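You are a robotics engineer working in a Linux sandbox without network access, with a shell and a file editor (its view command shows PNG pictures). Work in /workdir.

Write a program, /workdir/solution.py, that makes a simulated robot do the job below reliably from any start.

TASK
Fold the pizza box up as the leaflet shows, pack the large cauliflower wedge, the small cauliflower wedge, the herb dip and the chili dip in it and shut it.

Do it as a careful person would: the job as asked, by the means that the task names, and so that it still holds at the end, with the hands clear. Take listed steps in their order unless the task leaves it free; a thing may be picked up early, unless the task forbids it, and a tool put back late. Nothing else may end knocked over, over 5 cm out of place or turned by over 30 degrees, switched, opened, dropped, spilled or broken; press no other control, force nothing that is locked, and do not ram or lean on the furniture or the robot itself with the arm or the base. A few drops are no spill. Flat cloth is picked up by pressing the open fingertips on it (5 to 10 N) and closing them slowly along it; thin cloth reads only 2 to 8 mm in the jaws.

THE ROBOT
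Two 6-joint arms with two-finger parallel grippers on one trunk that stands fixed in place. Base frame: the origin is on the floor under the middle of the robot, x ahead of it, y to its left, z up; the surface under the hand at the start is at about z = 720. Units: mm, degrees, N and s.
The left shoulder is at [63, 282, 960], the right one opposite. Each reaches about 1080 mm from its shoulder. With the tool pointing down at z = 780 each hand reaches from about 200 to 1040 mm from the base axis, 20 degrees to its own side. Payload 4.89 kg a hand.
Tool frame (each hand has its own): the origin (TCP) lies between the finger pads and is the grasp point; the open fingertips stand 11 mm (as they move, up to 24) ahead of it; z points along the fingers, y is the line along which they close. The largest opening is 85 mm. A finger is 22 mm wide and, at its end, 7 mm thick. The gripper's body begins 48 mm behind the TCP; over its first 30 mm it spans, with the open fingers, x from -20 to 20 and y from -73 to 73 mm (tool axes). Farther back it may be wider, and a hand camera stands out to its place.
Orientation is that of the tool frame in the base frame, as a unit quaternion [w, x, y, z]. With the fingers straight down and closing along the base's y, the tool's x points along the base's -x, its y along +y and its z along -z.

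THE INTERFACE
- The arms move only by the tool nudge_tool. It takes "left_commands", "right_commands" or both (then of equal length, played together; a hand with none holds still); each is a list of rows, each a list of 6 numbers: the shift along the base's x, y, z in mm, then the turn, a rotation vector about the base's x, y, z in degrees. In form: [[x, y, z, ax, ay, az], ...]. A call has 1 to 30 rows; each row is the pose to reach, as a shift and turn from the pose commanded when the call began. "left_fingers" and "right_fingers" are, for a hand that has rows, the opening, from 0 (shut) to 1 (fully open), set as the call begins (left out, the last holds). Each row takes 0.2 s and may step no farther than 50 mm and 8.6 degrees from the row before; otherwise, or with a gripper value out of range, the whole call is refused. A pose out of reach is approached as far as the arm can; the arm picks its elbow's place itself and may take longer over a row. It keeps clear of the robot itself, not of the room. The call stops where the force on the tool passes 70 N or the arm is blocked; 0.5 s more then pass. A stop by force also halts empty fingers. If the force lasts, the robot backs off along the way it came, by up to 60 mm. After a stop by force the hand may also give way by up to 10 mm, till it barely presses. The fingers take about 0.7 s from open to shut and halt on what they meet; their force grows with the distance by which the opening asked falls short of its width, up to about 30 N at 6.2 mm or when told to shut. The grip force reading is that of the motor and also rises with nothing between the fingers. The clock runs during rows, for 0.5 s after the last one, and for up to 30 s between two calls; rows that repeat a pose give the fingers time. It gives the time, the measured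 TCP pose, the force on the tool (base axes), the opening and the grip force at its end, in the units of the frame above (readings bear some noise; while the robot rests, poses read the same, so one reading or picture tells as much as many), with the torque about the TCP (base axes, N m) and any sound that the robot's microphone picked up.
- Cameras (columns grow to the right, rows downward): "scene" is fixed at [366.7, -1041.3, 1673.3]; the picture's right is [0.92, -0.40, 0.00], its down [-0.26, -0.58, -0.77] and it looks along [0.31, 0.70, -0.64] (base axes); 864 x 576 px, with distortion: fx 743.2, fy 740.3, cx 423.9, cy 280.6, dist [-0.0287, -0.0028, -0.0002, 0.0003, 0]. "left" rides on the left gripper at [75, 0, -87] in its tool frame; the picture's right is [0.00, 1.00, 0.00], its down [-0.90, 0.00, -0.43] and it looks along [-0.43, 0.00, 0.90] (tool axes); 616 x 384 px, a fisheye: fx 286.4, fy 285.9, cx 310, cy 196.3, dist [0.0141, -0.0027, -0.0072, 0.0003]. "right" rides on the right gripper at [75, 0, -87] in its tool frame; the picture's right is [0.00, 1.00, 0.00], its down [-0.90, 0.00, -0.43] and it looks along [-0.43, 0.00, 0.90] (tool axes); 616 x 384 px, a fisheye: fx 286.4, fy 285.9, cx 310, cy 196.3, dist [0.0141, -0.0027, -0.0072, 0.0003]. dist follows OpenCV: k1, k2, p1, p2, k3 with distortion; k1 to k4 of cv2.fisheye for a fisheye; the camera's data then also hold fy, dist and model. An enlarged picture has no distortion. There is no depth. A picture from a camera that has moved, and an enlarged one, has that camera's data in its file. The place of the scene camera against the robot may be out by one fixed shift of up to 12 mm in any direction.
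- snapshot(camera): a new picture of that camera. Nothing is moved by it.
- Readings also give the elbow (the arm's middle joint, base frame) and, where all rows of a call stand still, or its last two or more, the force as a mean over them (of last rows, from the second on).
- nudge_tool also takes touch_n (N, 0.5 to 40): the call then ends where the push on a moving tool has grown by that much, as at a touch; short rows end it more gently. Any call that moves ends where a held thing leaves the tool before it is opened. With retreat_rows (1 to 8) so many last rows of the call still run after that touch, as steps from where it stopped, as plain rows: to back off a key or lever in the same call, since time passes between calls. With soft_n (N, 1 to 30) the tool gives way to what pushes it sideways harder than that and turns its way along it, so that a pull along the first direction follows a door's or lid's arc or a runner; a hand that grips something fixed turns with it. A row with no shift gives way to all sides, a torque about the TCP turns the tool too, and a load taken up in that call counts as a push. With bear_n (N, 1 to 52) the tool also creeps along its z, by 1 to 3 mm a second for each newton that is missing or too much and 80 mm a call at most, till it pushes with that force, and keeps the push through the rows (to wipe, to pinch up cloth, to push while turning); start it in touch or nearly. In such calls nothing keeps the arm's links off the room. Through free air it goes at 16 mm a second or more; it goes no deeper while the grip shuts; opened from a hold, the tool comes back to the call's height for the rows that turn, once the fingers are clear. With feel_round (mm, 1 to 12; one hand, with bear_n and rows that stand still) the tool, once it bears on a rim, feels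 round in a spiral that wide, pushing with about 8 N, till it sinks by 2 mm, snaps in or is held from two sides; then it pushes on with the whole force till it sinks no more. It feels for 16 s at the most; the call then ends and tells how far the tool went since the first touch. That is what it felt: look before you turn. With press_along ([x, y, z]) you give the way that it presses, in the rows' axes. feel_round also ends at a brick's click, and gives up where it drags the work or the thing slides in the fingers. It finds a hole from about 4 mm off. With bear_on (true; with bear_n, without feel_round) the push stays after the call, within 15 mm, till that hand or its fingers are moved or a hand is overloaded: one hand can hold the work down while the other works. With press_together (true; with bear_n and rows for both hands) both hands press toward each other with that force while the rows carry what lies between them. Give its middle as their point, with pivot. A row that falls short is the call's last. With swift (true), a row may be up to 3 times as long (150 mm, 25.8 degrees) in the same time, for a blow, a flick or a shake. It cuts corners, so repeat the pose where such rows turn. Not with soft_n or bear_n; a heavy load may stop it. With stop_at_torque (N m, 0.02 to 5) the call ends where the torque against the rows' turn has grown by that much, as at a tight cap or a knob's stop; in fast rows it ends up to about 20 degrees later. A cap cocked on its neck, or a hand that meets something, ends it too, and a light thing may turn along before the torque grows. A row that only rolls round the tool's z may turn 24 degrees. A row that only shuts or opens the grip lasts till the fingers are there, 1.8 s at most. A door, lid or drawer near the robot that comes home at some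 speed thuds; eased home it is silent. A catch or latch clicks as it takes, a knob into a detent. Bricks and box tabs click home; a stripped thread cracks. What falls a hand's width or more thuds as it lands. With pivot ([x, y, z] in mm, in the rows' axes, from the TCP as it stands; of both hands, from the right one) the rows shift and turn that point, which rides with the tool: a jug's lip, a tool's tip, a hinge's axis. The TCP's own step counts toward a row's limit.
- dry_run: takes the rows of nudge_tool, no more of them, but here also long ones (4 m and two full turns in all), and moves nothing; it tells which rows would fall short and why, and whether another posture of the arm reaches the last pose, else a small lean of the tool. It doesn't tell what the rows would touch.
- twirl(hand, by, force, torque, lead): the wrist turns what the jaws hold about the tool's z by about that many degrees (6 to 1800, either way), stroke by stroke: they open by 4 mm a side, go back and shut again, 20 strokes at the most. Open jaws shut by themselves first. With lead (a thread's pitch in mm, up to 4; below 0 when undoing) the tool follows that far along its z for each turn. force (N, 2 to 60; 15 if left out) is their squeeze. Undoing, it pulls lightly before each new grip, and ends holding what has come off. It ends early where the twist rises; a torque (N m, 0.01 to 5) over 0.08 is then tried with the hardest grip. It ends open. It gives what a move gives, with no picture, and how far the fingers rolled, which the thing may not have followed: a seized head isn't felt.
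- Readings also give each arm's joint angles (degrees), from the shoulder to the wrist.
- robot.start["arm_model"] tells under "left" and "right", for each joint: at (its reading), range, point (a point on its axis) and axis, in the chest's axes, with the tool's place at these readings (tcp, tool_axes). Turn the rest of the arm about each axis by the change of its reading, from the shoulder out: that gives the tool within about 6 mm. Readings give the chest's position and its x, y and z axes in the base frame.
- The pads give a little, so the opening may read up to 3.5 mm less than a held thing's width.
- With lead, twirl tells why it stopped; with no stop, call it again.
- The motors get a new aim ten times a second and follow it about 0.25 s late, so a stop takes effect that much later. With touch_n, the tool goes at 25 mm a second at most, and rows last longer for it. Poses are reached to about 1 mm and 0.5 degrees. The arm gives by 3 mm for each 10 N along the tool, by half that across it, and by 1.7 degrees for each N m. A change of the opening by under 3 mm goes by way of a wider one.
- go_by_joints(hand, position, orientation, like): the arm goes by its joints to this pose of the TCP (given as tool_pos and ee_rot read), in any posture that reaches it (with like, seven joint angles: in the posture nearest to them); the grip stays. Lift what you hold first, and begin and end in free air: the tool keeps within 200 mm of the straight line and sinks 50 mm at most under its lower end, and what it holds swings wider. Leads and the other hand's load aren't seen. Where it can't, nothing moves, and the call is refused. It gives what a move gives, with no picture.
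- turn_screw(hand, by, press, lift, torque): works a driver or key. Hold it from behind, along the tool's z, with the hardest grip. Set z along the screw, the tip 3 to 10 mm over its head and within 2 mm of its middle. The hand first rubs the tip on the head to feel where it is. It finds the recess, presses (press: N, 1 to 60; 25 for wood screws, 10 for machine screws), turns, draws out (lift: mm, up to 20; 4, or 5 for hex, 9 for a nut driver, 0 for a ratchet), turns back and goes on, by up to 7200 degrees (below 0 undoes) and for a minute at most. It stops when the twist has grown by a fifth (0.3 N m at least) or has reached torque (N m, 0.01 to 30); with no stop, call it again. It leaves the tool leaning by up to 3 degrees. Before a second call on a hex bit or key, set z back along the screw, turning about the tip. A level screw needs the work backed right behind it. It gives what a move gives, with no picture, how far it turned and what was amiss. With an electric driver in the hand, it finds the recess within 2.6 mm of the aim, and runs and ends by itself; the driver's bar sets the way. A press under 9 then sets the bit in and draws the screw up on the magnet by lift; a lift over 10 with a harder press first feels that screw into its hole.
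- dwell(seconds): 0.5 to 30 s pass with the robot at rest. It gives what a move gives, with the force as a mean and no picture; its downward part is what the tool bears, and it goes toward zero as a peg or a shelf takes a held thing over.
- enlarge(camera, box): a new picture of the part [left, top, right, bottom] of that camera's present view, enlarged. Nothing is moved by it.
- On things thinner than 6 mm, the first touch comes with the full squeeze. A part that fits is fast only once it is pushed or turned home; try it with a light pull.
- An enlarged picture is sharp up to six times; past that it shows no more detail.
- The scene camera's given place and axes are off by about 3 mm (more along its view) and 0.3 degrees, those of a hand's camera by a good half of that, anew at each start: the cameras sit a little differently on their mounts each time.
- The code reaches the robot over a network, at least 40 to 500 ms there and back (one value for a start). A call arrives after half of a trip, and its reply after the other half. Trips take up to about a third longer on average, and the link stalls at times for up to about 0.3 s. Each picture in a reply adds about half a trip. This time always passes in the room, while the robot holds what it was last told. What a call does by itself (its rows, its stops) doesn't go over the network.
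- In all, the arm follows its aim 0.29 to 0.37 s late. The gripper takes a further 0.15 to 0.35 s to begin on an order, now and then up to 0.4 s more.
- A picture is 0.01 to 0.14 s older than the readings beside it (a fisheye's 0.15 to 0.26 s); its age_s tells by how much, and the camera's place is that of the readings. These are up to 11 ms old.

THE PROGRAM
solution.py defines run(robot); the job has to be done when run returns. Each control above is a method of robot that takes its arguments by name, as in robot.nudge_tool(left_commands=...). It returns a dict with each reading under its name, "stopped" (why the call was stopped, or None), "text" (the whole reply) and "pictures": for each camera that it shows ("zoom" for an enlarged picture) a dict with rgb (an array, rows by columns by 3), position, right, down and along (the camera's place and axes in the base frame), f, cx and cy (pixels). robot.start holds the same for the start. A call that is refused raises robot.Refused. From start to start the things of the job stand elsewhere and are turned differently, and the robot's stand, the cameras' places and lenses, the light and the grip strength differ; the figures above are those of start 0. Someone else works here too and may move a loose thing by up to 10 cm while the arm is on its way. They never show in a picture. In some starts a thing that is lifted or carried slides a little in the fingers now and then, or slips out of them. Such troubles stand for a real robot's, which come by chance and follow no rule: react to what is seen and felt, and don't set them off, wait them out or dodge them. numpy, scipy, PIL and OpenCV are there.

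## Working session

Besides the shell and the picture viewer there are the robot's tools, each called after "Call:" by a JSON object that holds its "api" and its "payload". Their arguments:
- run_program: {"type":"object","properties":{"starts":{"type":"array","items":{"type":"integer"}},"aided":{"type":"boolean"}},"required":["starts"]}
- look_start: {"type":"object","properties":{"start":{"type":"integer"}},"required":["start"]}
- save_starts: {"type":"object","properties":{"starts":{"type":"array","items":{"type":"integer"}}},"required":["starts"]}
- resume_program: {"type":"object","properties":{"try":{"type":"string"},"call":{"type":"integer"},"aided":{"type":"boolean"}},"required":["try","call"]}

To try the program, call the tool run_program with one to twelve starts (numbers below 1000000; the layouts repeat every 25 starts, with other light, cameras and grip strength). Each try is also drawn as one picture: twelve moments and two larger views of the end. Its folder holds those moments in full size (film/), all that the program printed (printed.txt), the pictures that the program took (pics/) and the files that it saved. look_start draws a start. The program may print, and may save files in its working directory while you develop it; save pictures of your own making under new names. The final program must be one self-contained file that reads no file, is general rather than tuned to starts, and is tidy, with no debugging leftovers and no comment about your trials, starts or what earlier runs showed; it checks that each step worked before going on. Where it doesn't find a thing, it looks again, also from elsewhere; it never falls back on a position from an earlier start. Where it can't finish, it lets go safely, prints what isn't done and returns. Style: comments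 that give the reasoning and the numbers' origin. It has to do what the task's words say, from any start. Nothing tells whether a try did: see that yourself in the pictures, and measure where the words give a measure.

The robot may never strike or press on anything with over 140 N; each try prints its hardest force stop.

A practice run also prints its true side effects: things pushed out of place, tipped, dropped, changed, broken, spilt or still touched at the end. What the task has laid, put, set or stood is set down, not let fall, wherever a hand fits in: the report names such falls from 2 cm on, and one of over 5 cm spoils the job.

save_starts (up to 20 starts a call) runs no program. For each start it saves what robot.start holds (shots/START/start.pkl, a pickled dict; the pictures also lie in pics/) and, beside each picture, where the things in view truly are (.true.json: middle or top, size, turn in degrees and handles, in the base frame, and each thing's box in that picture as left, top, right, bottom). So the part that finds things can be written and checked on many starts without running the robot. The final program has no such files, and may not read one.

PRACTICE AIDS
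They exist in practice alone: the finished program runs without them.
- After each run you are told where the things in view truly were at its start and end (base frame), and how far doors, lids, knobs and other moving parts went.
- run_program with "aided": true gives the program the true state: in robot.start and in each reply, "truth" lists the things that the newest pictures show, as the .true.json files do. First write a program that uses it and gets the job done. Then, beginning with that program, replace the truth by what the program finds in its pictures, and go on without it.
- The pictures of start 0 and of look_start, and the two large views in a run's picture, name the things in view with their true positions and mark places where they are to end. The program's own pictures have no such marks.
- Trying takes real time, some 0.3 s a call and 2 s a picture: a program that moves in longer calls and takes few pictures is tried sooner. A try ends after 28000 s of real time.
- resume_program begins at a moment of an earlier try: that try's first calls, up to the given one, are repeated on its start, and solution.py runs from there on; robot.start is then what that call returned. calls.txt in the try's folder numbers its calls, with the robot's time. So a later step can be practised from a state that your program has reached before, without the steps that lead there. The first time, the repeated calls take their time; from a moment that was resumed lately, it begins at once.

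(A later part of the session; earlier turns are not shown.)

```bash
cd /workdir && cat src/30_arms.py && cat dev/build.py dev/spy.py dev/hook.py
```

```text
# ------------------------------------------------------------------------- the arms

DOWN = np.diag([-1.0, 1.0, -1.0])   # tool axes with the fingers down, closing along y
OPEN = 85.0
GIVE = 0.52   # mm by which a pressing hand's aim lies below it, per newton, as measured
# Turned so, a hand closes along u and its camera stands out away from the other hand.
ACROSS = {LEFT: -90, RIGHT: 90}


def tip(gap):
    """The point between the fingertips, in tool axes.  The fingers swing on 57 mm links, so their
    tips stand from 11 mm (open) to 24 mm (shut) ahead of the TCP."""
    return vec(0, 0, 23.9 - 57 * (1 - np.sqrt(1 - (gap / 114 - 0.113) ** 2)))


def pad(yaw, gap, toward, out=0.0):
    """The tip of the finger that lies toward a level direction, on its pad or `out` behind it."""
    side = np.sign((rot(0, 0, yaw) @ DOWN)[:2, 1] @ toward)
    return tip(gap) + vec(0, side * (gap / 2 + out), 0)


def raised(pose, height):
    return pose[0] + (0, 0, height), pose[1]


def between(a, b, share):
    return a[0] + share * (b[0] - a[0]), rot(*share * turn_between(a[1], b[1])) @ a[1]


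def apart(a, b):
    """Distance of two poses; a degree counts as 3 mm."""
    return norm(a[0] - b[0]) + 3 * norm(turn_between(a[1], b[1]))


def nearest(path, pose):
    """The pose on a path that lies nearest to the given one."""
    def foot(a, b):
        way = b[0] - a[0]
        return between(a, b, np.clip((pose[0] - a[0]) @ way / (way @ way + 1e-9), 0, 1))

    return min(map(foot, path, path[1:]), key=lambda p: apart(p, pose))


class Arms:
    """Moves the hands through poses, each a pair (position, axes) in the base frame."""

    def __init__(self, robot):
        self.robot, self.reading = robot, robot.start
        self.aim = {hand: self.pose(hand) for hand in (LEFT, RIGHT)}
        self.carrying = False
        self.clicks = 0

    def pose(self, hand):
        w, x, y, z = self.reading[hand + '_ee_rot']
        return vec(*self.reading[hand + '_tool_pos']), Rotation.from_quat([x, y, z, w]).as_matrix()

    def gap(self, hand):
        return self.reading[hand + '_finger_gap']

    def force(self, hand):
        return vec(*self.reading[hand + '_contact_force'])

    def note(self, reading):
        self.reading = reading
        self.clicks += str(reading.get('heard')).count('click')

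    def wait(self, seconds):
        self.note(self.robot.dwell(seconds=seconds))

    def picture(self, hand):
        return View(hand, self.robot.snapshot(camera=hand)['pictures'][hand])

    def rows(self, paths, step, turn, rest):
        """Cut the hands' paths into equally many rows of at most step mm and turn degrees."""
        length = max(len(path) for path in paths.values())
        paths = {h: [self.aim[h], *p, *p[-1:] * (length - len(p))] for h, p in paths.items()}
        rows = {hand: [] for hand in paths}
        for i in range(length):
            legs = {hand: path[i:i + 2] for hand, path in paths.items()}
            n = max(max(norm(b[0] - a[0]) / step, norm(turn_between(a[1], b[1])) / turn)
                    for a, b in legs.values())
            n = max(1, int(np.ceil(n - 1e-6)))
            for hand, (a, b) in legs.items():
                rows[hand] += [between(a, b, k / n) for k in range(1, n + 1)]
        return {hand: r + r[-1:] * rest for hand, r in rows.items()}

    def move(self, paths, gap=None, step=45, turn=8, rest=0, slack=12, **options):
        """Take the hands along their paths, then rest for some rows.  True if a touch ended it.

        slack: how far from its path's end a hand may stay that has come to the end of its reach."""
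        rows = self.rows(paths, step, turn, rest)
        total, first, restarts = len(next(iter(rows.values()))), 0, 0
        while first < total:
            call, last, before = dict(options), min(first + 30, total), dict(self.aim)
            for hand in rows:
                p0, axes0 = before[hand]
                call[hand + '_commands'] = [[*map(float, p - p0), *map(float, turn_between(axes0, a))]
                                            for p, a in rows[hand][first:last]]
                if gap is not None and first == 0:
                    call[hand + '_fingers'] = float(gap / OPEN)
            try:
                self.note(self.robot.nudge_tool(**call))
            except self.robot.Refused as refusal:
                raise Trouble(f'a move was refused ({refusal})')
            stopped = self.reading['stopped']
            for hand in rows:
                # After a stop the robot goes on from where the hand really is.
                self.aim[hand] = self.pose(hand) if stopped else rows[hand][last - 1]
            if not stopped and 'out of reach' in self.reading['text']:
                self.aim.update({hand: self.pose(hand) for hand in rows})
                if any(apart(r[-1], self.aim[hand]) > slack for hand, r in rows.items()):
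                    raise Trouble('a pose is out of reach')
                return False
            if not stopped:
                first = last
            elif 'as much as was asked' in stopped:
                # After a touch it goes on from the nearest point of the path.
                for hand in rows:
                    self.aim[hand] = nearest([before[hand]] + rows[hand][first:last], self.pose(hand))
                return True
            elif 'left the tool' in stopped and not self.carrying and restarts < 3:
                # Card that springs off an empty hand counts as a lost thing: go on from there.
                restarts += 1
                first = min(range(first, last),
                            key=lambda i: sum(apart(r[i], self.aim[h]) for h, r in rows.items()))
            else:
                self.aim = {hand: self.pose(hand) for hand in self.aim}
                raise Trouble(stopped)
        for hand in rows:
            # The robot takes its rows from its own aim, which stops and presses shift a little.  A
            # free hand shows that aim but for the joints' play of 2 mm, so readings are averaged.
            if norm(self.force(hand)) < 2:
                far = norm(self.pose(hand)[0] - self.aim[hand][0]) > 5
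                self.aim[hand] = between(self.aim[hand], self.pose(hand), 1 if far else 0.25)
        return False

    def go(self, hand, *path, **options):
        return self.move({hand: list(path)}, **options)

    def grip(self, hand, gap, rest=4):
        """Set the opening where the hand stands; the fingers need about a second."""
        self.go(hand, self.aim[hand], gap=gap, rest=rest)
        return self.gap(hand)

    def bear(self, hand, force):
        """Press down with a force that stays on while the other hand works."""
        self.go(hand, self.aim[hand], rest=5, bear_n=force, bear_on=True, press_along=[0, 0, -1])
        self.aim[hand] = self.level(hand, -GIVE * force)

    def level(self, hand, height):
        """The hand's aim, shifted to a height above where the hand really is."""
        return raised(self.aim[hand], self.pose(hand)[0][2] + height - self.aim[hand][0][2])

    def unload(self, hand):
        """Ease a press off, till the fingers are 8 mm above the card."""
        self.go(hand, self.level(hand, 8), step=6, rest=2)

"""build.py final | dev [LAST] | res RUN STEP [LAST]   (dev/hook.py, if it exists, defines HOOK)"""
import sys,glob,json,os
src=''.join(open(f).read() for f in sorted(glob.glob('/workdir/src/*.py')))
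mode=sys.argv[1]
if mode!='final':
    state,first,call=None,0,0; rest=sys.argv[2:]
    if mode=='res':
        run=glob.glob(f'/workdir/runs/{sys.argv[2]}' + ('' if '_' in sys.argv[2] else '_*'))[0]; first=int(sys.argv[3]); rest=sys.argv[4:]
        f=glob.glob(run+'/**/log.txt',recursive=True)[0]
        l=[l for l in open(f) if l.startswith(f'STEP {first} ')][0].split(' ',4); call=int(l[3]); state=json.loads(l[4]); print(os.path.basename(run),'call',call)
    hook=open('/workdir/dev/hook.py').read() if os.path.exists('/workdir/dev/hook.py') else 'def HOOK(job, spy): pass\n'
    src+=f'\nSTATE={state!r}\nFIRST={first}\nLAST={int(rest[0]) if rest else 99}\nCALL0={call}\n'+open('/workdir/dev/spy.py').read()+hook
open('/workdir/solution.py','w').write(src); compile(src,'s','exec')

# ---------------- development only
import sys, json, traceback
np.set_printoptions(precision=1, suppress=True, linewidth=220)
class Spy:
    def __init__(s, robot):
        s.r = robot; s.start = robot.start; s.Refused = robot.Refused; s.n = CALL0; s.f = open('log.txt', 'w'); s.prev = {}; s.job = None; s.T = {}; s.fits = []; s.rows = []; s.step = 0
    def log(s, t): s.f.write(t + '\n'); s.f.flush()
    def who(s):
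        out = []; f = sys._getframe(2)
        while f and f.f_code.co_name not in ('attempt', 'run'):
            if f.f_code.co_name not in ('move', 'go', '<lambda>', '<listcomp>', 'call'): out.append(f.f_code.co_name)
            f = f.f_back
        return '<'.join(out[:3])
    def truth(s, r):
        T = {t['name'].replace('pizza box ', ''): t for t in r.get('truth') or []}
        if not T: return
        s.T.update(T); b = T.get('pizza box', {})
        ab = lambda n: ''.join(w[0] for w in n.split()).upper() + ('d' if n == 'lid' else '')
        ch = ' '.join(f"{ab(n)}={t['now']:.1f}" for n, t in sorted(T.items()) if 'now' in t and 'door' not in n and abs(t['now'] - s.prev.get(n, 0)) > 0.6)
        s.prev.update({n: t['now'] for n, t in T.items() if 'now' in t})
        for n, t in T.items():
            if ('wedge' in n or 'dip' in n or 'pan' in n) and (t['centre'], t['yaw'], t['tilt']) != s.prev.get(n):
                s.prev[n] = (t['centre'], t['yaw'], t['tilt']); ch += f" {n[:7]}{s.prev[n]}"
        s.log(f"      TRUE box {b.get('centre')} {round(b['yaw'] % 360 - 180) if b else ''} tilt {b.get('tilt')} | {ch}")
    def __getattr__(s, name):
        def call(**kw):
            r = getattr(s.r, name)(**kw); s.n += 1; j = s.job
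            t = f"#{s.n} {r.get('t', 0):.0f}s {s.who()}"
            if name == 'nudge_tool':
                for h in (LEFT, RIGHT):
                    if h + '_commands' in kw:
                        p = vec(*r[h + '_tool_pos']); aim = j.arms.aim[h][0] + kw[h + '_commands'][-1][:3]
                        s.rows += [(s.step, s.who(), h, j.to_box(j.arms.aim[h][0] + c[:3]), j.axes().T @ rot(*c[3:]) @ j.arms.aim[h][1], j.place.copy()) for c in kw[h + '_commands']]
                        t += f" {h[0].upper()}{j.to_box(p)} e{(p - aim) @ j.axes()} F{vec(*r[h + '_contact_force']) @ j.axes()} g{r[h + '_finger_gap']}"
                st = r['stopped'] or ''; t += ' TOUCH' if 'as was asked' in st else ' ' + st[:110]
            if name == 'nudge_tool' and any(w in r['text'] for w in ('short', 'reach')): t += ' TEXT ' + ' '.join(l for l in r['text'].split('\n') if 'short' in l or 'reach' in l)[:400] + str([k for k in r if not k.startswith(('left', 'right', 'chest'))]) + str(r['left_joint angles']) + str(r['right_joint angles'])
            if name == 'dwell': t += f" gL{r['left_finger_gap']} gR{r['right_finger_gap']}"
            if r.get('heard'): t += f" HEARD {r['heard']}"
            s.log(t.replace('  ', ' ').replace('[ ', '['))
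            if name == 'snapshot': s.truth(r)
            return r
        return call
def dump(job):
    f = lambda d: {repr(k): float(v) for k, v in d.items()}
    return dict(place=job.place.tolist(), folds=f(job.folds), loose=[repr(n) for n in job.loose], edge=job.edge and float(job.edge), work=None if job.work is None else job.work.tolist(), holding=job.holding,
                fix={k: v.tolist() for k, v in job.eyes.fix.items()}, packed={i.name: p.tolist() for i, p in job.packed.items()},
                aim={h: (p.tolist(), a.tolist()) for h, (p, a) in job.arms.aim.items()})
def load(job, d):
    job.place = vec(*d['place']); job.folds = {eval(k): v for k, v in d['folds'].items()}; job.loose = {eval(n) for n in d['loose']}; job.edge = d['edge']
    job.work = d['work'] and vec(*d['work']); job.holding = d['holding'] and tuple(d['holding']); job.eyes.fix = {k: vec(*v) for k, v in d['fix'].items()}
    job.packed = {i: vec(*d['packed'][i.name]) for i in ITEMS if i.name in d['packed']}; job.arms.aim = {h: (vec(*p), np.array(a)) for h, (p, a) in d['aim'].items()}
def run(robot):
    spy = Spy(robot); job = spy.job = Job(spy)
    if STATE: load(job, STATE)
    loc, fit, spot = job.locate, job.eyes.fit, job.eyes.spot
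    def fit2(*a, **k):
        r = fit(*a, **k); spy.fits.append(r); spy.tally = r[2]
        if k.get('cameras'): spy.log(f"      CAL {r[0]} {spy.tally} {job.eyes.fix[LEFT][:3]} {job.eyes.fix[LEFT][3:].round(2).tolist()} {job.eyes.fix[RIGHT][:3]} {job.eyes.fix[RIGHT][3:].round(2).tolist()}")
        return r
    def loc2(*a, **k):
        spy.fits = []; ok = loc(*a, **k); n = len(spy.fits) // 2; b = max((spy.fits[n - 1], spy.fits[-1]), key=lambda r: r[2][0]); spy.tally = b[2]; sh = lambda n: n if isinstance(n, str) else n[0] + ''.join('-+'[x > 0] for x in n[1:])
        spy.log(f"      SEEN {'' if ok else 'FAILED'} {job.place} {spy.tally} " + ' '.join(f'{sh(n)}={v:.0f}' for n, v in b[1].items() if n in job.loose or (len(a) > 1 and a[1] and n in a[1]))); return ok
    def spot2(view, item, *a, **k):
        p = spot(view, item, *a, **k); spy.log(f"      SPOT {item.name[:7]} {p[0]} {p[1]:.2f}"); return p
    job.locate, job.eyes.fit, job.eyes.spot = loc2, fit2, spot2
    HOOK(job, spy)
    for i, step in enumerate(job.steps()):
        if not FIRST <= i <= LAST: continue
        spy.step = i; spy.log(f'STEP {i} call {spy.n} ' + json.dumps(dump(job)))
        if not job.attempt(*step):
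            print('FAILED', step[0]); break
    else:
        print('ok'); spy.log(f'STEP {min(i, LAST) + 1} call {spy.n} ' + json.dumps(dump(job)))
    import pickle; pickle.dump(spy.rows, open('rows.pkl', 'wb'))
def HOOK(job, spy):
    lock = job.front_lock; n = [0]
    def fl():
        n[0] += 1
        if n[0] == 1: raise Trouble('injected')
        lock()
    job.front_lock = fl
```

```bash
cd /workdir && cat src/40_job.py
```

```text
# ------------------------------------------------------------------------- the job

def lid_point(back, lid, along, out=0.0):
    """(v, z) of a point `along` the lid from its crease and `out` from its middle plane."""
    p = vec(106.5, CARD / 2) + polar(55, back) + polar(along, back + lid) + polar(out, back + lid - 90)
    return vec(-p[0], p[1])


class Bench:
    """The box on the table: where it is, how it is folded, and how to see, hold and shift it."""

    def __init__(self, robot):
        self.arms, self.eyes = Arms(robot), Eyes()
        self.go = self.arms.go
        self.place = vec(700, 0, 0)   # until the blank is found, look straight ahead
        self.folds = {}               # angle of each crease, as last seen
        self.loose = set()            # the creases that no other panel keeps at their angle
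        self.edge = None              # x of the table's front edge
        self.work = None              # where the box is to lie while it is folded
        self.holding = None           # (hand, v) of the hand that presses the box down

    # ---- box frame

    def axes(self):
        return rot(0, 0, self.place[2])

    def to_base(self, point):
        return vec(*self.place[:2], TABLE) + self.axes() @ vec(*point)

    def to_box(self, point):
        return (point - vec(*self.place[:2], TABLE)) @ self.axes()

    def at(self, point, yaw, lean=(0, 0), tool=(0, 0, 0)):
        """The pose that has the tool's point `tool` at a point of the box frame, with the hand
        turned by yaw and its body leaning toward (u, v) by those angles."""
        axes = self.axes() @ rot(-lean[1], lean[0], 0) @ rot(0, 0, yaw) @ DOWN
        return self.to_base(point) - axes @ vec(*tool), axes

    def leaning_in(self, point, lean=(0, 0)):
        """The lean, grown toward the left shoulder as far as that hand needs to reach (u, v).

        By arm_model the arm pivots at (60, 420), and its wrist runs 134 mm to the side and up to
        916 mm out, of which 16 are kept in hand.  A degree of lean shifts the wrist by 4.5 mm."""
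        away = self.to_base((*point + 4.5 * vec(*lean), 0))[:2] - (60, 420)
        short = np.sqrt(away @ away - 134 ** 2) - 900
        return lean - polar(max(0, short) / 4.5, heading(away) - self.place[2])

    def where(self, hand, tool):
        position, axes = self.arms.pose(hand)
        return self.to_box(position + axes @ tool)

    def force(self, hand):
        return self.arms.force(hand) @ self.axes()

    def shifted(self, hand, *by):
        position, axes = self.arms.aim[hand]
        return position + self.axes() @ vec(*by), axes

    # ---- plain moves

    def lifted(self, hand, height):
        return raised(self.arms.aim[hand], max(0, TABLE + height - self.arms.aim[hand][0][2]))

    def over(self, hand, pose, gap, height=110):
        """Up, across above the walls and down.  The last 36 mm are slowed, as the arm overshoots
        at full speed."""
        if self.arms.aim[hand][0][2] < TABLE + height - 1:
            self.go(hand, self.lifted(hand, height))
        above = max(0, TABLE + height - pose[0][2])
        self.go(hand, *[raised(pose, h) for h in (above, above, 36, 20, 9, 3, 0) if h <= above],
                gap=gap, rest=1)

    def feel(self, hand, by, force):
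        """Creep along `by` till the hand touches something; tells whether it did."""
        return self.go(hand, self.shifted(hand, *by), step=3, touch_n=force)

    def rise(self, hands):
        """Lift the hands straight up; a pressing hand lets the card go gently first."""
        if self.holding and self.holding[0] in hands:
            self.arms.unload(self.holding[0])
            self.holding = None
        low = [hand for hand in hands if self.arms.aim[hand][0][2] < TABLE + self.top() + 50]
        if low:
            self.arms.move({hand: [self.lifted(hand, self.top() + 60)] for hand in low})

    def top(self):
        """Height of the box's highest point, and at least that of its walls."""
        return max(60, *((RIMS[name][0] @ turn[2]).max() + shift[2] - TABLE
                         for name, (turn, shift) in placed(self.place, self.folds).items()))

    # ---- looking

    def viewpoint(self, hand, v=None, yaw=0, aside=(0, 0, 0)):
        """A pose that has the hand's camera 320 mm over the box's middle line, in easy reach."""
        if v is None:
            v = 130 if hand == LEFT else -160
            if hand == RIGHT and self.holding:
                v = min(v, self.holding[1] - 135)
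        u = min(55 * cos(yaw), 765 - self.place[0])
        return self.at(vec(u, v, max(235, self.top() + 110)) + aside, yaw)

    def locate(self, views, measure=None):
        """Fit the box to the pictures; measure names creases and the angles each may have."""
        measure, free = measure or {}, [name for name in PANELS if name in self.loose]

        def fit(start):
            place, folds, tally = self.eyes.fit(views, start, self.folds, free)
            if measure:
                for name, angles in measure.items():
                    folds[name] = self.eyes.angle(views, place, folds, name, angles)
                place, folds, tally = self.eyes.fit(views, place, folds, free, reaches=(6, 4, 3))
            return *tally, place, folds

        good, seen, place, folds = max(map(fit, (self.place, self.eyes.search(views, self.folds, self.place))),
                                       key=lambda result: result[0])
        # The outline has some 300 points to a picture; the other arm may hide a third of them.
        if good < 80 or good < 0.5 * seen:
            return False
        # A crease that was not looked for may be seen badly from here, so its angle is not kept.
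        self.place = place
        self.folds.update({name: folds[name] for name in measure})
        return True

    def look(self, *hands, measure=None, v=None, yaws=None):
        """Find the box with these hands' cameras, from other places too if need be."""
        self.rise(hands)
        for aside in ((0, 0, 0), (-30, 0, 70), (-110, 0, 110)):
            self.arms.move({hand: [self.viewpoint(hand, (v or {}).get(hand), (yaws or {}).get(hand, 0),
                                                  aside)] for hand in hands}, gap=OPEN, rest=2, slack=150)
            views = [self.arms.picture(hand) for hand in hands]
            if self.locate(views, measure):
                return views
        raise Trouble('the box is not to be seen in the shape it should have')

    # ---- shifting and holding

    def find_edge(self):
        """Feel for the table's front edge with a fingertip, to the left of the blank."""
        for x in self.place[0] - vec(270, 360):
            pose = vec(x, self.place[1] + 270, TABLE + 15) - DOWN @ tip(0), DOWN
            self.over(LEFT, pose, 0)
            # 8 mm down the finger meets the table top's edge and nothing mounted under it.
            if self.go(LEFT, raised(pose, -23), step=4, touch_n=3):
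                continue
            if not self.go(LEFT, (pose[0] + (260, 0, -23), DOWN), step=10, touch_n=3):
                break
            self.edge = self.arms.pose(LEFT)[0][0] + 11   # half the finger's width
            self.go(LEFT, self.shifted(LEFT, -15, 0, 0))
            return
        raise Trouble("the table's edge was not felt")

    def astray(self, slack):
        """Whether the base or the lid is more than slack off its working place in x, or twice
        that in y."""
        off = [self.to_base((0, v, 0))[:2] - self.work[:2] - (0, v) for v in (0, -275)]
        return bool((np.abs(off) > (slack, 2 * slack)).any())

    def slide(self):
        """Drag the box to its working place with one hand on the base and one on the lid."""
        # The fingers are shut: open ones curl and dig in when dragged along their closing line.
        spots = {LEFT: (45, 20), RIGHT: (-250, -10)}
        poses = {h: self.at((0, v, 14), ACROSS[h], (0, lean), tip(0)) for h, (v, lean) in spots.items()}
        self.rise(poses)
        self.arms.move({h: [raised(p, z) for z in (80, 80, 36, 20, 9, 3, 0)] for h, p in poses.items()},
                       gap=0, rest=1)
        for hand in poses:
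            if not self.feel(hand, (0, 0, -20), 3):
                raise Trouble('no card under the fingers')
        # 7 mm deeper each hand presses with about 11 N: the pads grip, and the card still glides.
        self.arms.move({hand: [self.shifted(hand, 0, 0, -7)] for hand in poses}, rest=2)
        turn, old = rot(0, 0, self.work[2] - self.place[2]), vec(*self.place[:2], 0)
        self.arms.move({h: [(vec(*self.work[:2], 0) + turn @ (p - old), turn @ axes)]
                        for h, (p, axes) in self.arms.aim.items()}, step=12, turn=3, rest=2)
        self.place = self.work.copy()
        self.arms.move({hand: [self.shifted(hand, 0, 0, 20)] for hand in poses}, step=10)

    def settle(self, slack):
        """Slide the box till it lies right; it lags the fingers by about a tenth each time."""
        for _ in range(6):
            if not self.astray(slack):
                return
            self.slide()
            self.look(LEFT, RIGHT, v={LEFT: 130, RIGHT: -290}, yaws=ACROSS)
        raise Trouble('the box does not slide to its working place')

    def hold(self, hand, v, z=CARD, force=40, slack=12):
        """Press the box down on its middle line, leaning away from the other hand.  A box that
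        has strayed by more than slack is slid back first."""
        other = RIGHT if hand == LEFT else LEFT
        for _ in range(3):
            if self.holding == (hand, v):
                return
            self.rise((LEFT, RIGHT))
            self.settle(slack)
            self.go(other, self.viewpoint(other, min(-160, v - 135) if other == RIGHT else None), gap=OPEN)
            aimed = self.to_base((0, v, z))
            lean = self.leaning_in(vec(0, v), (0, 25)) if hand == LEFT else (0, -25)
            # From the walls' height down it goes by feel, in case the box has been moved meanwhile.
            self.over(hand, self.at((0, v, 70), ACROSS[hand], lean, tip(55)), 55)
            if self.feel(hand, (0, 0, -80), 3) and abs(self.where(hand, tip(55))[2] - z) < 10:
                self.arms.bear(hand, force)
                self.holding = hand, v
            self.look(other)
            if norm(self.to_base((0, v, z)) - aimed) > 8:
                self.rise((hand,))
        if self.holding != (hand, v):
            raise Trouble('the box could not be held down')


class Folder(Bench):
    """Steps 1 to 8 of the leaflet.

    A crease springs back to about 0.6 of the angle at which it was held for some seconds, so a
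    wall that is to stand is first folded to about 150 degrees."""

    def set_out(self):
        """Lay the blank square, with its near side and wing out over the table's edge, where a
        finger gets under them, and with its far side in reach."""
        start = self.arms.robot.start['pictures']
        if self.work is not None or not self.locate([View(h, start[h]) for h in (RIGHT, LEFT)]):
            self.look(LEFT, RIGHT)
        if self.work is None:
            self.find_edge()
            # At x = 700 both hands reach the far ears; from 80 to 110 mm behind the edge the base
            # lies firm and the wing overhangs by 35 mm or more.  In y the blank backs off from
            # the pan, so that a finger fits before the inner wall.
            self.work = vec(np.clip(700, self.edge + 80, self.edge + 110),
                            np.clip(self.place[1] - 30, -135, -75), 0)
            self.look(RIGHT)
        self.settle(5)
        # A camera's error on its mount turns with the hand and the blank does not, so pictures
        # with the hands turned two ways tell the one from the other.
        views = self.look(LEFT, RIGHT, v={LEFT: 130, RIGHT: -290}, yaws=ACROSS)
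        before = self.place
        views += self.look(LEFT, RIGHT)
        if norm(self.place - before) > 12:
            raise Trouble('the blank was moved')
        self.place, _, _ = self.eyes.fit(views, self.place, {}, cameras=(LEFT, RIGHT), reaches=(6, 4, 3))

    def lift_edge(self, hand, pose, way, start, crease, length, push):
        """Peel a flat panel off the table: press a pad on its edge and swing it up by friction.

        pose(a, z) has the pad at a along `way`; the edge lies at crease + length."""
        for _ in range(3):
            self.over(hand, pose(start, 10), OPEN)
            self.feel(hand, (0, 0, -18), 2)
            self.go(hand, self.shifted(hand, *-7 * way, -1))
            for _ in range(12):
                self.go(hand, self.shifted(hand, *-1.5 * way, 0), rest=2)
                if self.force(hand)[:2] @ way > push:
                    break
            else:
                raise Trouble('no edge was felt where the panel should end')
            # The arc is quick and spirals in a little, else the edge creeps off the pad.
            lead = self.to_box(self.arms.aim[hand][0])[:2] @ way - self.to_box(pose(0, 0)[0])[:2] @ way
            self.go(hand, *[pose(lead - length * (1 - cos(t)) - 0.75 * t / 8, length * sin(t) - 1)
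                            for t in range(8, 41, 8)], rest=6)
            if norm(self.force(hand)) > 4:
                return
            self.go(hand, pose(crease + length + 10, 40))
        raise Trouble('a panel slips off the finger')

    def bend(self, name, last, seconds=6):
        """Fold a side, a wing or the flap to `last` degrees with the right hand's outer pad."""
        kind = name if name == 'flap' else name[0]
        # Where along the crease the finger works, the panel's width, how far from the crease the
        # fingertip rides over it, and the push on its edge that lifts it.
        along, width, ride, push = {'side': (-55, 54.8, 43, 12), 'wing': (-275, 47, 34, 12),
                                    'flap': (0, 46, 33.5, 8)}[kind]
        crease, way = vec(*PANELS[name][1]) + (0, along), vec(*PANELS[name][2])
        yaw = 0 if kind == 'flap' else 90
        tool = pad(yaw, OPEN, way)

        def pose(a, z, lean=3):
            return self.at((*crease + a * way, z), yaw, lean * way, tool)

        def riding(t):
            a, z = polar(ride, t) + polar(CARD / 2, t - 90)
            return pose(a, z + CARD / 2)

        # On the way up the fingertip stays 12 mm below the panel's edge, so it cannot slip off.
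        if way[0] < 0:
            self.over(RIGHT, pose(width + 8, -12, 15), OPEN)
            path = [pose(width * cos(t) - 6.6 + t / 25, width * sin(t) - 12, 15 * min(1, (90 - t) / 40))
                    for t in range(0, 65, 8)]
        else:
            if self.folds.get(name, 0) < 15:
                # Lifted to 40 degrees it falls back to 20: enough to get the finger below its edge.
                self.lift_edge(RIGHT, pose, way, width + 7, 0, width, push)
                self.go(RIGHT, pose(width + 4, width * sin(40)), pose(width + 7, 15),
                        pose(width + 6, 2), step=20)
            else:
                self.over(RIGHT, pose(width + 7, 6), OPEN)
            path = [pose(width * cos(t) - 3, max(2 if self.folds.get(name, 0) < 15 else 5,
                                                 width * sin(t) - 12)) for t in range(16, 65, 8)]
        self.go(RIGHT, *path, *map(riding, np.linspace(min(80, last), last, 6)), turn=8.5, rest=1)
        # The arm gives under the crease's push; the fingertip's true place tells the true angle.
        aim = last
        for _ in range(3):
            q = self.where(RIGHT, tool)
            a, z = (q[:2] - crease) @ way, q[2] - CARD / 2
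            angle = heading((a, z)) + np.degrees(CARD / 2 / np.hypot(a, z))
            if angle > last - 1.5 or norm(self.force(RIGHT)) > 25:
                break
            aim += 1.4 * (last - angle)
            self.go(RIGHT, riding(aim), rest=1)
        self.arms.wait(seconds)
        rest = 0.6 * last
        self.go(RIGHT, *map(riding, np.linspace(last, rest + 5, 3)[1:]),
                pose(width * cos(rest) + 18, ride * sin(rest) + 4), pose(width * cos(rest) + 22, 90),
                step=25)
        self.folds[name] = rest
        self.loose.add(name)

    def crease(self, name, last, least, most):
        """Bend a panel till it stays at `least` degrees or more, going up to `most` for it."""
        for _ in range(3):
            if self.folds.get(name, 0) >= least:
                return
            self.bend(name, last)
            self.look(RIGHT, measure={name: range(0, 121, 6)})
            if self.folds[name] > least - 15:
                last = min(most, last + (least + 3 - self.folds[name]) / 0.6)
        if self.folds[name] < least - 3:
            raise Trouble(f'a panel stays at {self.folds[name]:.0f} degrees')

    def sides(self):
        """Step 2.  Under 80 degrees a side would hold its ear in the inner wall's way."""
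        self.hold(LEFT, 45)
        for s in (-1, 1):
            for e in (-1, 1):
                # The flat walls bend the ears outward as the side comes down on them.
                if ('ear', s, e) not in self.loose:
                    self.folds['ear', s, e] = -14
                    self.loose.add(('ear', s, e))
            self.crease(('side', s), 149, 84, 155)

    def ear(self, hand, s, e):
        """Swing an ear in with the flat of the shut fingers, which turn along with it."""
        # Leaning along the card, toward the hand's own side, leaves the contact as it is and
        # brings the far front corner 30 mm nearer to the end of the left arm's reach.
        def pose(t, off=1.5):
            along, behind = vec(-s * sin(t), e * cos(t)), vec(s * cos(t), e * sin(t))
            point = vec(s * 102.1, e * 103.3) + 38 * along + off * behind
            # A small lean away keeps the fingers' wide upper part off the ear.
            lean = (7.5 - 1.5 * cos(t)) * behind + 18 * np.clip((75 - t) / 45, 0, 1) * along
            # The wrist's roll ends at about 175 degrees.
            return self.at((*point, 12), np.clip(ACROSS[hand] + s * e * (t - 90), -162, 162), lean,
                           tip(0) - (11, 0, 0))

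        def outside(u, z):
            return self.at((s * u, e * 70, z), ACROSS[hand], (0, e * 18),
                           pad(ACROSS[hand], 0, (-s, 0), 7))

        self.over(hand, pose(0, 30), 0)
        caught = self.go(hand, *map(pose, np.linspace(0, 148, 11)), touch_n=10)
        if not caught:
            self.arms.wait(6)
            self.go(hand, *map(pose, (128, 108, 88)))
        # The ear's push leaves the side a few degrees open; a nudge from outside rights it.
        self.go(hand, self.shifted(hand, 0, 0, 70), outside(130, 80), outside(130, 43),
                outside(104, 43), outside(104, 43), outside(122, 45), outside(124, 85), step=30)
        self.folds['ear', s, e] = 87
        self.loose.discard(('ear', s, e))
        return not caught

    def ears(self):
        """Step 3: the right hand folds the back ears and the left hand the front ones."""
        for hand, e, holder in ((RIGHT, -1, (LEFT, 45)), (LEFT, 1, (RIGHT, -40))):
            for _ in range(3):
                out = [s for s in (-1, 1) if self.folds['ear', s, e] < 60]
                if not out:
                    break
                self.hold(*holder)
                caught = [s for s in out if not self.ear(hand, s, e)]
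                # An ear shows in the outline up to about 50 degrees; beyond, the finger's free
                # passage to 148 degrees tells that it is in.
                self.look(hand, measure={('ear', s, e): (87, 40, 15, -15) for s in out})
                for s in caught:
                    self.folds['ear', s, e] = min(55, self.folds['ear', s, e])
            else:
                raise Trouble('an ear stays out')

    def front_up(self):
        """Step 4: peel the inner wall up, get a finger under it and raise the front wall by it."""
        way = vec(0, 1)

        def pose(v, z, lean=3):
            return self.at((0, v, z), 0, (0, lean), pad(0, OPEN, way))

        if self.folds.get('inner', 0) < 5:
            self.lift_edge(LEFT, pose, way, 228.5, 166.5, 55, 6)
            self.go(LEFT, pose(226, 35), step=20)
            self.folds['inner'] = 20
        else:
            self.over(LEFT, pose(240, 35), OPEN)
        self.go(LEFT, pose(232, 20, 35), pose(228, 6, 35), pose(213, 6, 35), step=20)
        # Pushed square to the card, the front wall's crease yields before the two above it.
        self.go(LEFT, *[pose(*vec(106.5, 1.5) + polar(r, t), 35) for t, r in (
            (8, 106), (16, 105.5), (24, 105), (35, 104), (50, 102), (65, 100), (80, 98), (95, 96))],
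            step=15)
        self.go(LEFT, pose(130, 92, 35), pose(175, 82, 35), pose(235, 75, 40), pose(265, 75, 40),
                step=25)
        self.folds.update(front=40, top=7, inner=8)
        self.loose |= {'front', 'inner'}
        self.look(LEFT, measure={'front': range(0, 91, 6)})
        if self.folds['front'] < 25:
            raise Trouble('the front wall did not come up')

    def front_over(self):
        """Steps 5 and 6: the left hand's outer finger backs the front wall while its inner finger
        rolls the inner wall over and down; then the jaws pinch the two walls together."""
        def jaws(v, z, gap, lean):
            """The outer finger's pad at (v, z); 68 along the wall leaves room for the right hand."""
            return self.at((68, *vec(v, z) + polar(gap / 2, 180 - lean)), 0, (0, lean), tip(gap))

        def inner(v, z, lean):
            return jaws(*vec(v, z) + polar(54, -lean), 54, lean)

        self.go(LEFT, inner(215, 150, 30), inner(215, 115, 40), inner(220, 90, 40), inner(215, 66, 42),
                inner(190, 58, 46), gap=54, step=25)
        self.go(LEFT, *[inner(*vec(106.5, 1.5) + polar(95, t), lean) for t, lean in (
            (45, 50), (55, 53), (70, 59), (85, 62), (97, 62))], jaws(109.5, 41, 54, 60), step=12)
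        self.go(LEFT, jaws(109.5, 40, 54, 41), jaws(109.5, 36, 54, 25), jaws(109.5, 24, 54, 15),
                turn=4, step=8)
        for z, gap, lean in ((22, 42, 11), (16, 31, 5), (13, 20, 0), (13, 12, 0)):
            self.go(LEFT, jaws(108.7, z, gap, lean), turn=5, step=8)
            self.arms.grip(LEFT, gap, rest=3)
        self.go(LEFT, jaws(108, 13, 9.4, 0), gap=0, rest=5)
        # Two walls with the ears between them are 9.5 mm thick.  Tabs that scrape on the base
        # creep the last bit under the full grip, which can take half a minute.
        for _ in range(30):
            if self.arms.gap(LEFT) < 10:
                break
            self.arms.wait(3)
        if not 7.3 < self.arms.gap(LEFT) < 10.5:
            raise Trouble(f'the folded front wall is {self.arms.gap(LEFT):.0f} mm thick')
        # A lighter pinch lets the inner wall glide down into its slots.
        self.arms.grip(LEFT, 7)

    def front_lock(self):
        """Press the wall's top till both tabs click into the slots in the base."""
        def pose(u, v, z):
            return self.at((u, v, z), 0, (-15, -10), tip(0))

        self.holding = None
        self.arms.unload(RIGHT)
        self.go(RIGHT, self.at((-30, -40, 80), 90, (0, -25), tip(0)), pose(-70, 0, 90),
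                pose(-60, 101.5, 85), pose(-60, 101.5, 70), gap=0)
        if not self.feel(RIGHT, (0, 0, -15), 4):
            raise Trouble("the front wall's top was not felt")
        for force in (22, 32, 42, 50, 50, 50):
            self.arms.bear(RIGHT, force)
            if self.arms.clicks:
                break
        # With the pinch off, the same push squares the wall up.
        self.arms.grip(LEFT, 30, rest=5)
        self.arms.bear(RIGHT, 36)
        self.arms.wait(4)
        self.arms.unload(RIGHT)

    def front(self):
        self.hold(RIGHT, -40)
        if self.folds.get('front', 0) < 25:
            self.front_up()
        self.front_over()
        self.front_lock()
        self.folds.update({'front': 90, 'top': 90, 'inner': 90, ('side', -1): 90, ('side', 1): 90})
        self.loose.clear()
        self.look(LEFT, RIGHT, measure={'front': (90, 75, 60, 45)})
        if not self.arms.clicks or self.folds['front'] < 90:
            raise Trouble('the front wall did not lock')

    def by_flap(self, back, lid, flap, out=27):
        """The right hand's pose when it pinches the flap's middle, `out` from its crease."""
        v, z = lid_point(back, lid, 203) + polar(out, 180 - back - lid - flap)
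        return self.at((0, v, z), 0, (0, back + lid + flap - 90), tip(0))

    def pinch_flap(self):
        """Take the raised flap by its edge.  Pushed from the table, the lid would only curl."""
        angles = [self.folds.get(name, 0) for name in ('back', 'lid', 'flap')]
        self.over(RIGHT, self.by_flap(*angles, 62), 26)
        self.go(RIGHT, self.by_flap(*angles), step=12, rest=1)
        self.arms.grip(RIGHT, 0)
        self.carry_lid()

    def carry_lid(self, *states, **options):
        """Carry the pinched flap through (back wall, lid, flap) angles and check the pinch."""
        if states:
            self.go(RIGHT, *[self.by_flap(*state) for state in states], **options)
        if not CARD - 1.5 < self.arms.gap(RIGHT) < CARD + 2:
            raise Trouble('the flap is not in the fingers')

    def drop_flap(self, back, lid, flap):
        """Open the pinch where the lid rests by itself, and draw the fingers off the flap."""
        self.arms.grip(RIGHT, 40)
        self.go(RIGHT, self.by_flap(back, lid, flap, 85), step=15)
        self.folds.update(back=back, lid=lid, flap=flap)

    def back_up(self):
        """Step 7: raise the back wall.  It is laid down again, because the wings can only be
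        creased hard enough, and the box be packed, with the lid on the table."""
        self.hold(LEFT, 45)
        if self.folds.get('flap', 0) < 30:
            self.bend('flap', 72, seconds=2)
            self.look(RIGHT, measure={'flap': range(0, 91, 6)}, v={RIGHT: -320})
            if self.folds['flap'] < 30:
                raise Trouble('the flap did not come up')
        self.pinch_flap()
        # The three creases share the bend; these are about the shares they take.
        way = [(0, 0, 45), (3, 6, 42), (10, 13, 38), (20, 17, 34), (35, 20, 30), (50, 20, 28),
               (65, 20, 26), (78, 20, 25), (91, 20, 25)]
        self.carry_lid(*way[1:], rest=3)
        self.carry_lid(*way[-2::-1], step=35, rest=2)
        self.drop_flap(0, 0, 43)

    def lid_parts(self):
        """Step 8.  The wings must lean in a little to pass the side walls.  The flap must not
        stay square: its spring against the inner wall is what keeps the box shut."""
        self.hold(LEFT, -196)
        for s in (-1, 1):
            self.crease(('wing', s), 160, 91, 166)
        self.crease('flap', 106, 55, 116)
```

```bash
cd /workdir && cat src/50_pack.py
```

```text
class Job(Folder):
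    """Packing and shutting."""

    FLOOR = 4     # height of the pan's floor; the box's is 1 mm lower
    ZONE = (-88, -90), (88, 86)   # the part of the base that the wings and the flap leave free

    def __init__(self, robot):
        super().__init__(robot)
        self.found = {}     # item: its place in the base frame, as last seen
        self.packed = {}    # item: its place in the box frame
        self.taken = None   # the item in the left hand and the pose at which it was picked up

    # ---- finding the things

    def in_box(self, place):
        return vec(*self.to_box(vec(*place[:2], TABLE))[:2], place[2] - self.place[2])

    def in_base(self, place):
        return vec(*self.to_base((*place[:2], 0))[:2], place[2] + self.place[2])

    def outlines(self, but):
        """Base-frame outlines of all things whose place is known, but one."""
        places = {**self.found, **{item: self.in_base(p) for item, p in self.packed.items()}}
        return [item.outline(place) for item, place in places.items() if item is not but]

    def spot(self, view, item, middle, reach):
        low = np.maximum(middle[:2] - reach, (self.edge - 30, -np.inf))
        # What shows is a dip's lid, and a wedge's whole body.
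        z = TABLE + self.FLOOR + (18 if item.round else 11)
        return self.eyes.spot(view, item, low, middle[:2] + reach, z, self.outlines(item))

    def identify(self, view, items, middle):
        """Match the items in turn, each away from those before it: their places and total score."""
        self.found, total = {}, 0
        for item in items:
            place, score = self.spot(view, item, middle, vec(320, 240))
            if place is not None:
                self.found[item], total = place, total + score
        return self.found, total

    def survey(self, item):
        """Look for the things still to pack: to the left of the box, in it, and round about."""
        wanted = [other for other in ITEMS if other not in self.packed]
        alike = [other for other in wanted if other.colour is item.colour]
        best = {}
        self.rise((LEFT,))
        for u, v, yaw in ((130, 410, -90), (0, 20, -90), (180, 480, -90), (40, 270, -90),
                          (120, 400, 0), (150, 150, 0)):
            self.go(LEFT, self.at((u, v, 250), yaw), gap=OPEN, rest=2, slack=150)
            view = self.arms.picture(LEFT)
            # One wedge can pass for the other, so both must be seen, and either gets first choice.
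            found, _ = max((self.identify(view, wanted[::order], self.to_base((u, v, 0)))
                            for order in (1, -1)[:len(alike)]), key=lambda match: match[1])
            if item in found and len(found) > len(best):
                best = found
            if all(other in best for other in alike):
                break
        self.found = best
        if item not in best:
            raise Trouble('it is nowhere to be seen')

    def recheck(self, item, slack):
        """See from where the hand stands that the item is still at its place, and refine that."""
        self.arms.wait(0.5)   # the picture is up to 0.26 s older than the hand's pose
        place, _ = self.spot(self.arms.picture(LEFT), item, self.found[item], 90)
        if place is None or norm(place[:2] - self.found[item][:2]) > slack:
            raise Trouble('it has been moved')
        self.found[item] = place
        return place

    # ---- picking and putting

    @staticmethod
    def fingers(waist, yaw, gap, thick, wide):
        """Level outline points of both fingers, `thick` behind their pads, for a grasp."""
        points = [(a * wide / 2, b * (gap / 2 + thick)) for a in (-1, 0, 1) for b in (-1, 1)]
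        return waist + np.array(points) @ rot(0, 0, yaw)[:2, :2].T

    def grasp(self, item, place):
        """The best way to take the item: its cost, its yaw and its lean, in the box frame."""
        u, v, head = self.in_box(place)
        waist = vec(u, v) + polar(item.waist, head)
        lean = self.leaning_in(waist)
        others = [np.float32([self.to_box(vec(*p, TABLE))[:2] for p in o]) for o in self.outlines(item)]
        ways = []
        for yaw in range(-135, 45, 15) if item.round else [(head + 135) % 180 - 135]:
            room = min([-cv2.pointPolygonTest(o, tuple(map(float, p)), True) for o in others
                        for p in self.fingers(waist, yaw, item.width + 14, 5, 22)] + [8])
            # At the height of the walls' tops the knuckles stand 31 mm out behind the pads.
            knuckles = np.abs(self.fingers(waist, yaw, item.width + 14, 31, 40)).max(1)
            walls = max(0, knuckles.max() - 100 if max(abs(u), abs(v)) < 104 else 110 - knuckles.min())
            cost = 5 * (8 - room) + 3 * walls + 2 * abs(lean @ polar(1, yaw + 90)) + abs(yaw + 90) / 45
            ways.append((cost, yaw, waist, lean))
        return min(ways, key=lambda way: way[0])

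    def slot(self, item, head):
        """The free place nearest to the item's own slot: (u, v, the hand's yaw).  head is the
        item's heading against the hand's yaw."""
        taken = np.ones((400, 400), np.uint8)
        for other, place in self.packed.items():
            cv2.fillPoly(taken, [np.round(other.outline(place)[:, ::-1] + 200).astype(np.int32)], 0)
        room = cv2.distanceTransform(taken, cv2.DIST_L2, 5)
        middles = grid((-66, -66), (67, 67), 2, 0)[..., :2].reshape(-1, 1, 2)
        best = np.inf, None
        for yaw, extra in ((-90, 0), (0, 25)):
            waist = polar(item.waist, yaw + head)
            body = middles + rim(item.outline(vec(0, 0, yaw + head)))[0][:, :2]
            hand = middles + self.fingers(waist, yaw, item.width + 7, 9, 22)
            knuckles = middles + self.fingers(waist, yaw, item.width + 7, 31, 40)
            cells = np.round(np.hstack([middles, body, hand]) + 200).astype(int)
            clear = room[cells[..., 0], cells[..., 1]].min(1)
            fits = ((clear > 1.5) & (abs(knuckles) < 98.5).all((1, 2))
                    & ((body > self.ZONE[0]) & (body < self.ZONE[1])).all((1, 2)))
            cost = norm(middles[:, 0] - item.slot, axis=1) + 3 * np.maximum(0, 6 - clear) + extra
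            cost[~fits] = np.inf
            if cost.min() < best[0]:
                best = cost.min(), (*middles[cost.argmin(), 0], yaw)
        if best[1] is None:
            raise Trouble('there is no room for it in the box')
        return best[1]

    def has(self, item):
        """Whether the left hand's fingers, told to close 12 mm further, stand at the item's width.
        The pads give by about 2 mm."""
        return abs(self.arms.gap(LEFT) - item.width + 2) < 7

    def pick(self, item):
        """Take the item after a last look from close above.  Returns its place in the box and the
        hand's pose for setting it down there."""
        def pose():
            # Leaning along its closing line, the hand has one fingertip lower than the other.
            low = item.width / 2 * sin(abs(lean @ polar(1, yaw + 90)))
            return self.at((*waist, self.FLOOR + max(item.tips, low + 1.5)), yaw, lean, tip(item.width))

        _, yaw, waist, lean = self.grasp(item, self.found[item])
        self.over(LEFT, raised(pose(), 90), OPEN)
        place = self.recheck(item, 20)
        _, yaw, waist, lean = self.grasp(item, place)
        head = self.in_box(place)[2] - yaw
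        u, v, end_yaw = self.slot(item, head)
        self.go(LEFT, *[raised(pose(), z) for z in (90, 90, 55, 36, 26)], gap=item.width + 14, rest=2)
        self.recheck(item, 10)
        if self.go(LEFT, pose(), step=5, touch_n=4):
            if self.arms.pose(LEFT)[0][2] > pose()[0][2] + 7:
                raise Trouble('a finger came down on something')
            self.go(LEFT, self.shifted(LEFT, 0, 0, 4))
        self.arms.grip(LEFT, item.width - 12)
        if not self.has(item):
            raise Trouble('it is not in the fingers')
        self.taken, self.arms.carrying = (item, self.arms.aim[LEFT]), True
        target = vec(u, v, end_yaw + head)
        end = target[:2] + polar(item.waist, target[2])
        # The pads square the thing to themselves, so only the lean across them is kept.
        end_lean = self.leaning_in(end, polar(lean @ polar(1, yaw), end_yaw))
        tips = self.where(LEFT, tip(item.width))[2] - 1
        return target, self.at((*end, tips), end_yaw, end_lean, tip(item.width))

    def set_down(self, pose, highest):
        """Lower what the left hand holds till it stands, then open a little and rise."""
        self.go(LEFT, raised(pose, 45), raised(pose, 30), raised(pose, 23), step=25)
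        stands = self.go(LEFT, raised(pose, -10), step=4, touch_n=3)
        if not stands or self.arms.pose(LEFT)[0][2] > pose[0][2] + highest:
            raise Trouble('it did not come to stand on the base')
        self.arms.carrying, self.taken = False, None
        self.arms.grip(LEFT, self.arms.gap(LEFT) + 8)
        self.go(LEFT, self.shifted(LEFT, 0, 0, 12), self.shifted(LEFT, 0, 0, 80), step=25)

    def is_inside(self, item, place):
        """Whether it lies clear of the lid's wings and flap, which need 6 mm at the walls."""
        outline = item.outline(place)
        return bool(((outline > vec(*self.ZONE[0]) - 5) & (outline < vec(*self.ZONE[1]) + 7)).all())

    def pack(self, item):
        if self.holding or self.where(RIGHT, tip(0))[1] > -300:
            self.rise((LEFT, RIGHT))
            self.go(RIGHT, self.viewpoint(RIGHT, -380))
            self.look(LEFT, v={LEFT: -20})
        self.survey(item)
        place = self.in_box(self.found[item])
        # A thing that has slipped into the box is put right if the fingers can get round it.
        if self.is_inside(item, place) and (norm(place[:2] - item.slot) < 12
                                            or self.grasp(item, self.found[item])[0] > 30):
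            self.packed[item] = place
            return
        target, end = self.pick(item)
        _, start = self.taken
        # It travels low over the pan and rises only before the wall, 58 mm high, to pass it.
        path = [raised(start, 12), raised(start, 40 if place[1] > 200 else 78)]
        if place[1] > 200:
            before = end[0] + self.axes() @ vec(0, 185 - target[1], 0), end[1]
            path += [raised(before, 42), raised(before, 78)]
        self.go(LEFT, *path, raised(end, 78), step=25, turn=6, rest=1)
        if not self.has(item):
            raise Trouble('it slipped out of the fingers')
        before = self.place
        if self.locate([self.arms.picture(RIGHT)]) and norm(self.place - before) > 8:
            raise Trouble('the box has been moved')
        self.place = before
        # It may have slid down in the fingers by up to 14 mm; another thing's top is 20 mm up.
        self.set_down(end, 15)
        del self.found[item]
        view, = self.look(LEFT, v={LEFT: 20}, yaws=ACROSS)
        place, _ = self.spot(view, item, self.in_base(target), 80)
        if place is None or not self.is_inside(item, self.in_box(place)):
            raise Trouble('it does not lie where it was put')
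        self.packed[item] = self.in_box(place)

    # ---- step 9

    def raise_lid(self):
        """Set the back wall's crease again, so that the lid stays off the table by itself."""
        self.pinch_flap()
        self.carry_lid((3, 6, 56), (10, 11, 52), (20, 12, 50), (35, 12, 48), (50, 12, 47),
                       (65, 12, 46), (77, 12, 46), (88, 14, 44), rest=3)
        self.arms.wait(5)
        self.carry_lid((65, 12, 46), (45, 4, 55), (26, 0, 59), rest=2)
        self.drop_flap(26, 0, 59)
        self.folds.update(back=21, lid=6)
        self.loose |= {'back', 'lid'}

    def astride(self, lean, lower=(-108.5, 45)):
        """The open right hand round the box's back corner: the lower fingertip backs the wall, and
        the upper one brings the lid down as the hand rights itself (55 degrees open at a lean of
        60, 17 at 25, shut at 9)."""
        return self.at((0, *vec(*lower) + polar(OPEN / 2, lean)), 0, (0, -lean), tip(OPEN))

    def behind(self, v, z, lean=63):
        return self.at((0, v, z), 0, (0, -lean), tip(0) + (0, 7, 0))

    def swing_lid(self):
        """Get the shut fingers under the lid's end, push it upright and open them round the
        corner.  The finger must lie low, or the lid slides off it."""
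        self.go(RIGHT, self.behind(-400, max(190, self.top() + 40), 15), self.behind(-420, 120, 45),
                self.behind(-395, 70), self.behind(*lid_point(10, 0, 178, 1.5)), gap=0, rest=1)
        self.folds.update(back=60, lid=30)
        self.go(RIGHT, *[self.behind(*lid_point(*p, 1.5)) for p in (
            (20, 0, 178), (32, 2, 180), (45, 6, 180), (58, 12, 175), (70, 18, 150), (78, 22, 110))],
            step=22)
        self.go(RIGHT, self.astride(62, lid_point(78, 24, 105, 4) - polar(OPEN, 62)), gap=OPEN, step=12)
        self.go(RIGHT, self.astride(62, (-118, 48)), self.astride(60), step=15)
        self.go(RIGHT, self.astride(45), turn=4, rest=2)
        # The creases alone push back with 2 to 3 N; much more is a wing on top of a side wall.
        if norm(self.force(RIGHT)) > 12:
            raise Trouble('a wing does not go in')

    def tuck(self, depth):
        """Bend the flap in behind the front wall, lower the lid on it and press the lid home."""
        def pose(v, z):
            return self.at((0, v, z), -90, (0, 10), tip(55) - (11, 0, 0))

        if self.holding:
            self.arms.unload(LEFT)
            self.holding = None
        self.go(LEFT, self.shifted(LEFT, 0, 30, 0), pose(140, 66), gap=55, step=20)
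        self.go(RIGHT, self.astride(25), turn=4, rest=2)
        self.go(LEFT, pose(depth, 65), step=8, rest=2)
        self.go(RIGHT, self.astride(14), turn=2, rest=2)
        self.go(LEFT, pose(125, 68), step=10)
        self.over(LEFT, self.at((0, 75, 100), -90, (0, 10), tip(55)), 55, height=135)
        # A flap that is inside lets the lid down to the walls' height without force.
        self.go(LEFT, self.shifted(LEFT, 0, 0, -41.5), step=5, touch_n=12)
        return self.where(LEFT, tip(55))[2] < 62

    def shut(self):
        # The packed box is shut where it lies: its base has no room left for a sliding finger.
        self.hold(LEFT, 103, z=58.5, force=22, slack=np.inf)
        for _ in range(3):
            if lid_point(self.folds.get('back', 0), self.folds.get('lid', 0), 203)[1] > 65:
                break
            self.raise_lid()
            self.look(RIGHT, measure={'back': range(0, 51, 5)})
        else:
            raise Trouble('the lid falls back on the table')
        self.swing_lid()
        for depth in (93, 89, 85):
            if self.tuck(depth):
                break
            self.go(LEFT, self.shifted(LEFT, 0, 0, 50), self.shifted(LEFT, 0, 60, 50), step=15)
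        else:
            raise Trouble('the flap does not go in')
        self.arms.wait(6)
        self.go(RIGHT, self.shifted(RIGHT, 0, -10, 40), step=10)
        self.go(LEFT, self.shifted(LEFT, 0, 0, 40), step=10)
        self.folds.update(back=89, lid=91, flap=88)
        self.loose.clear()
        self.rise((LEFT, RIGHT))
        self.arms.wait(3)
        self.look(LEFT, RIGHT, measure={'lid': (91, 84, 77, 70, 55, 40)})
        if self.folds['lid'] < 88:
            raise Trouble('the lid springs open')

    # ---- all of it

    def let_go(self):
        """Put back what is carried, open the hands and lift them clear."""
        if self.taken:
            (item, start), self.taken, self.arms.carrying = self.taken, None, False
            self.arms.wait(1)
            if self.has(item):
                self.go(LEFT, self.lifted(LEFT, start[0][2] - TABLE + 78), raised(start, 78), step=25)
                self.set_down(start, 25)
        for hand in (LEFT, RIGHT):
            position, axes = self.arms.aim[hand]
            depth = TABLE + self.top() + 50 - position[2]
            if depth > 0 and not (self.holding and self.holding[0] == hand):
                self.arms.grip(hand, min(OPEN, self.arms.gap(hand) + 12))
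                # A leaning hand may have card above it, so it leaves the way its fingers point.
                self.go(hand, (position - min(170, -depth / axes[2, 2]) * axes[:, 2], axes), step=20,
                        slack=150)
        self.rise((LEFT, RIGHT))

    def steps(self):
        """What is to be done, in the task's order: (name, action, number of tries)."""
        return [('lay the blank out', self.set_out, 3),
                ('fold the sides up', self.sides, 2),
                ('fold the ears in', self.ears, 2),
                ('fold and lock the front wall', self.front, 3),
                ('raise the back wall', self.back_up, 3),
                ("fold the lid's wings and flap", self.lid_parts, 2),
                *[(f'pack the {item.name}', lambda item=item: self.pack(item), 6) for item in ITEMS],
                ('shut the box', self.shut, 3)]

    def attempt(self, name, action, tries):
        for _ in range(tries):
            try:
                action()
                return True
            except Trouble as trouble:
                print(f'Could not {name}: {trouble}.')
            try:
                self.let_go()
            except Trouble as trouble:
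                print(f'Letting go: {trouble}.')
        return False


def run(robot):
    job = Job(robot)
    steps = job.steps()
    for done, step in enumerate(steps):
        if not job.attempt(*step):
            print('Not done: ' + '; '.join(name for name, _, _ in steps[done:]) + '.')
            return
    print('The box is folded, packed and shut.')
```

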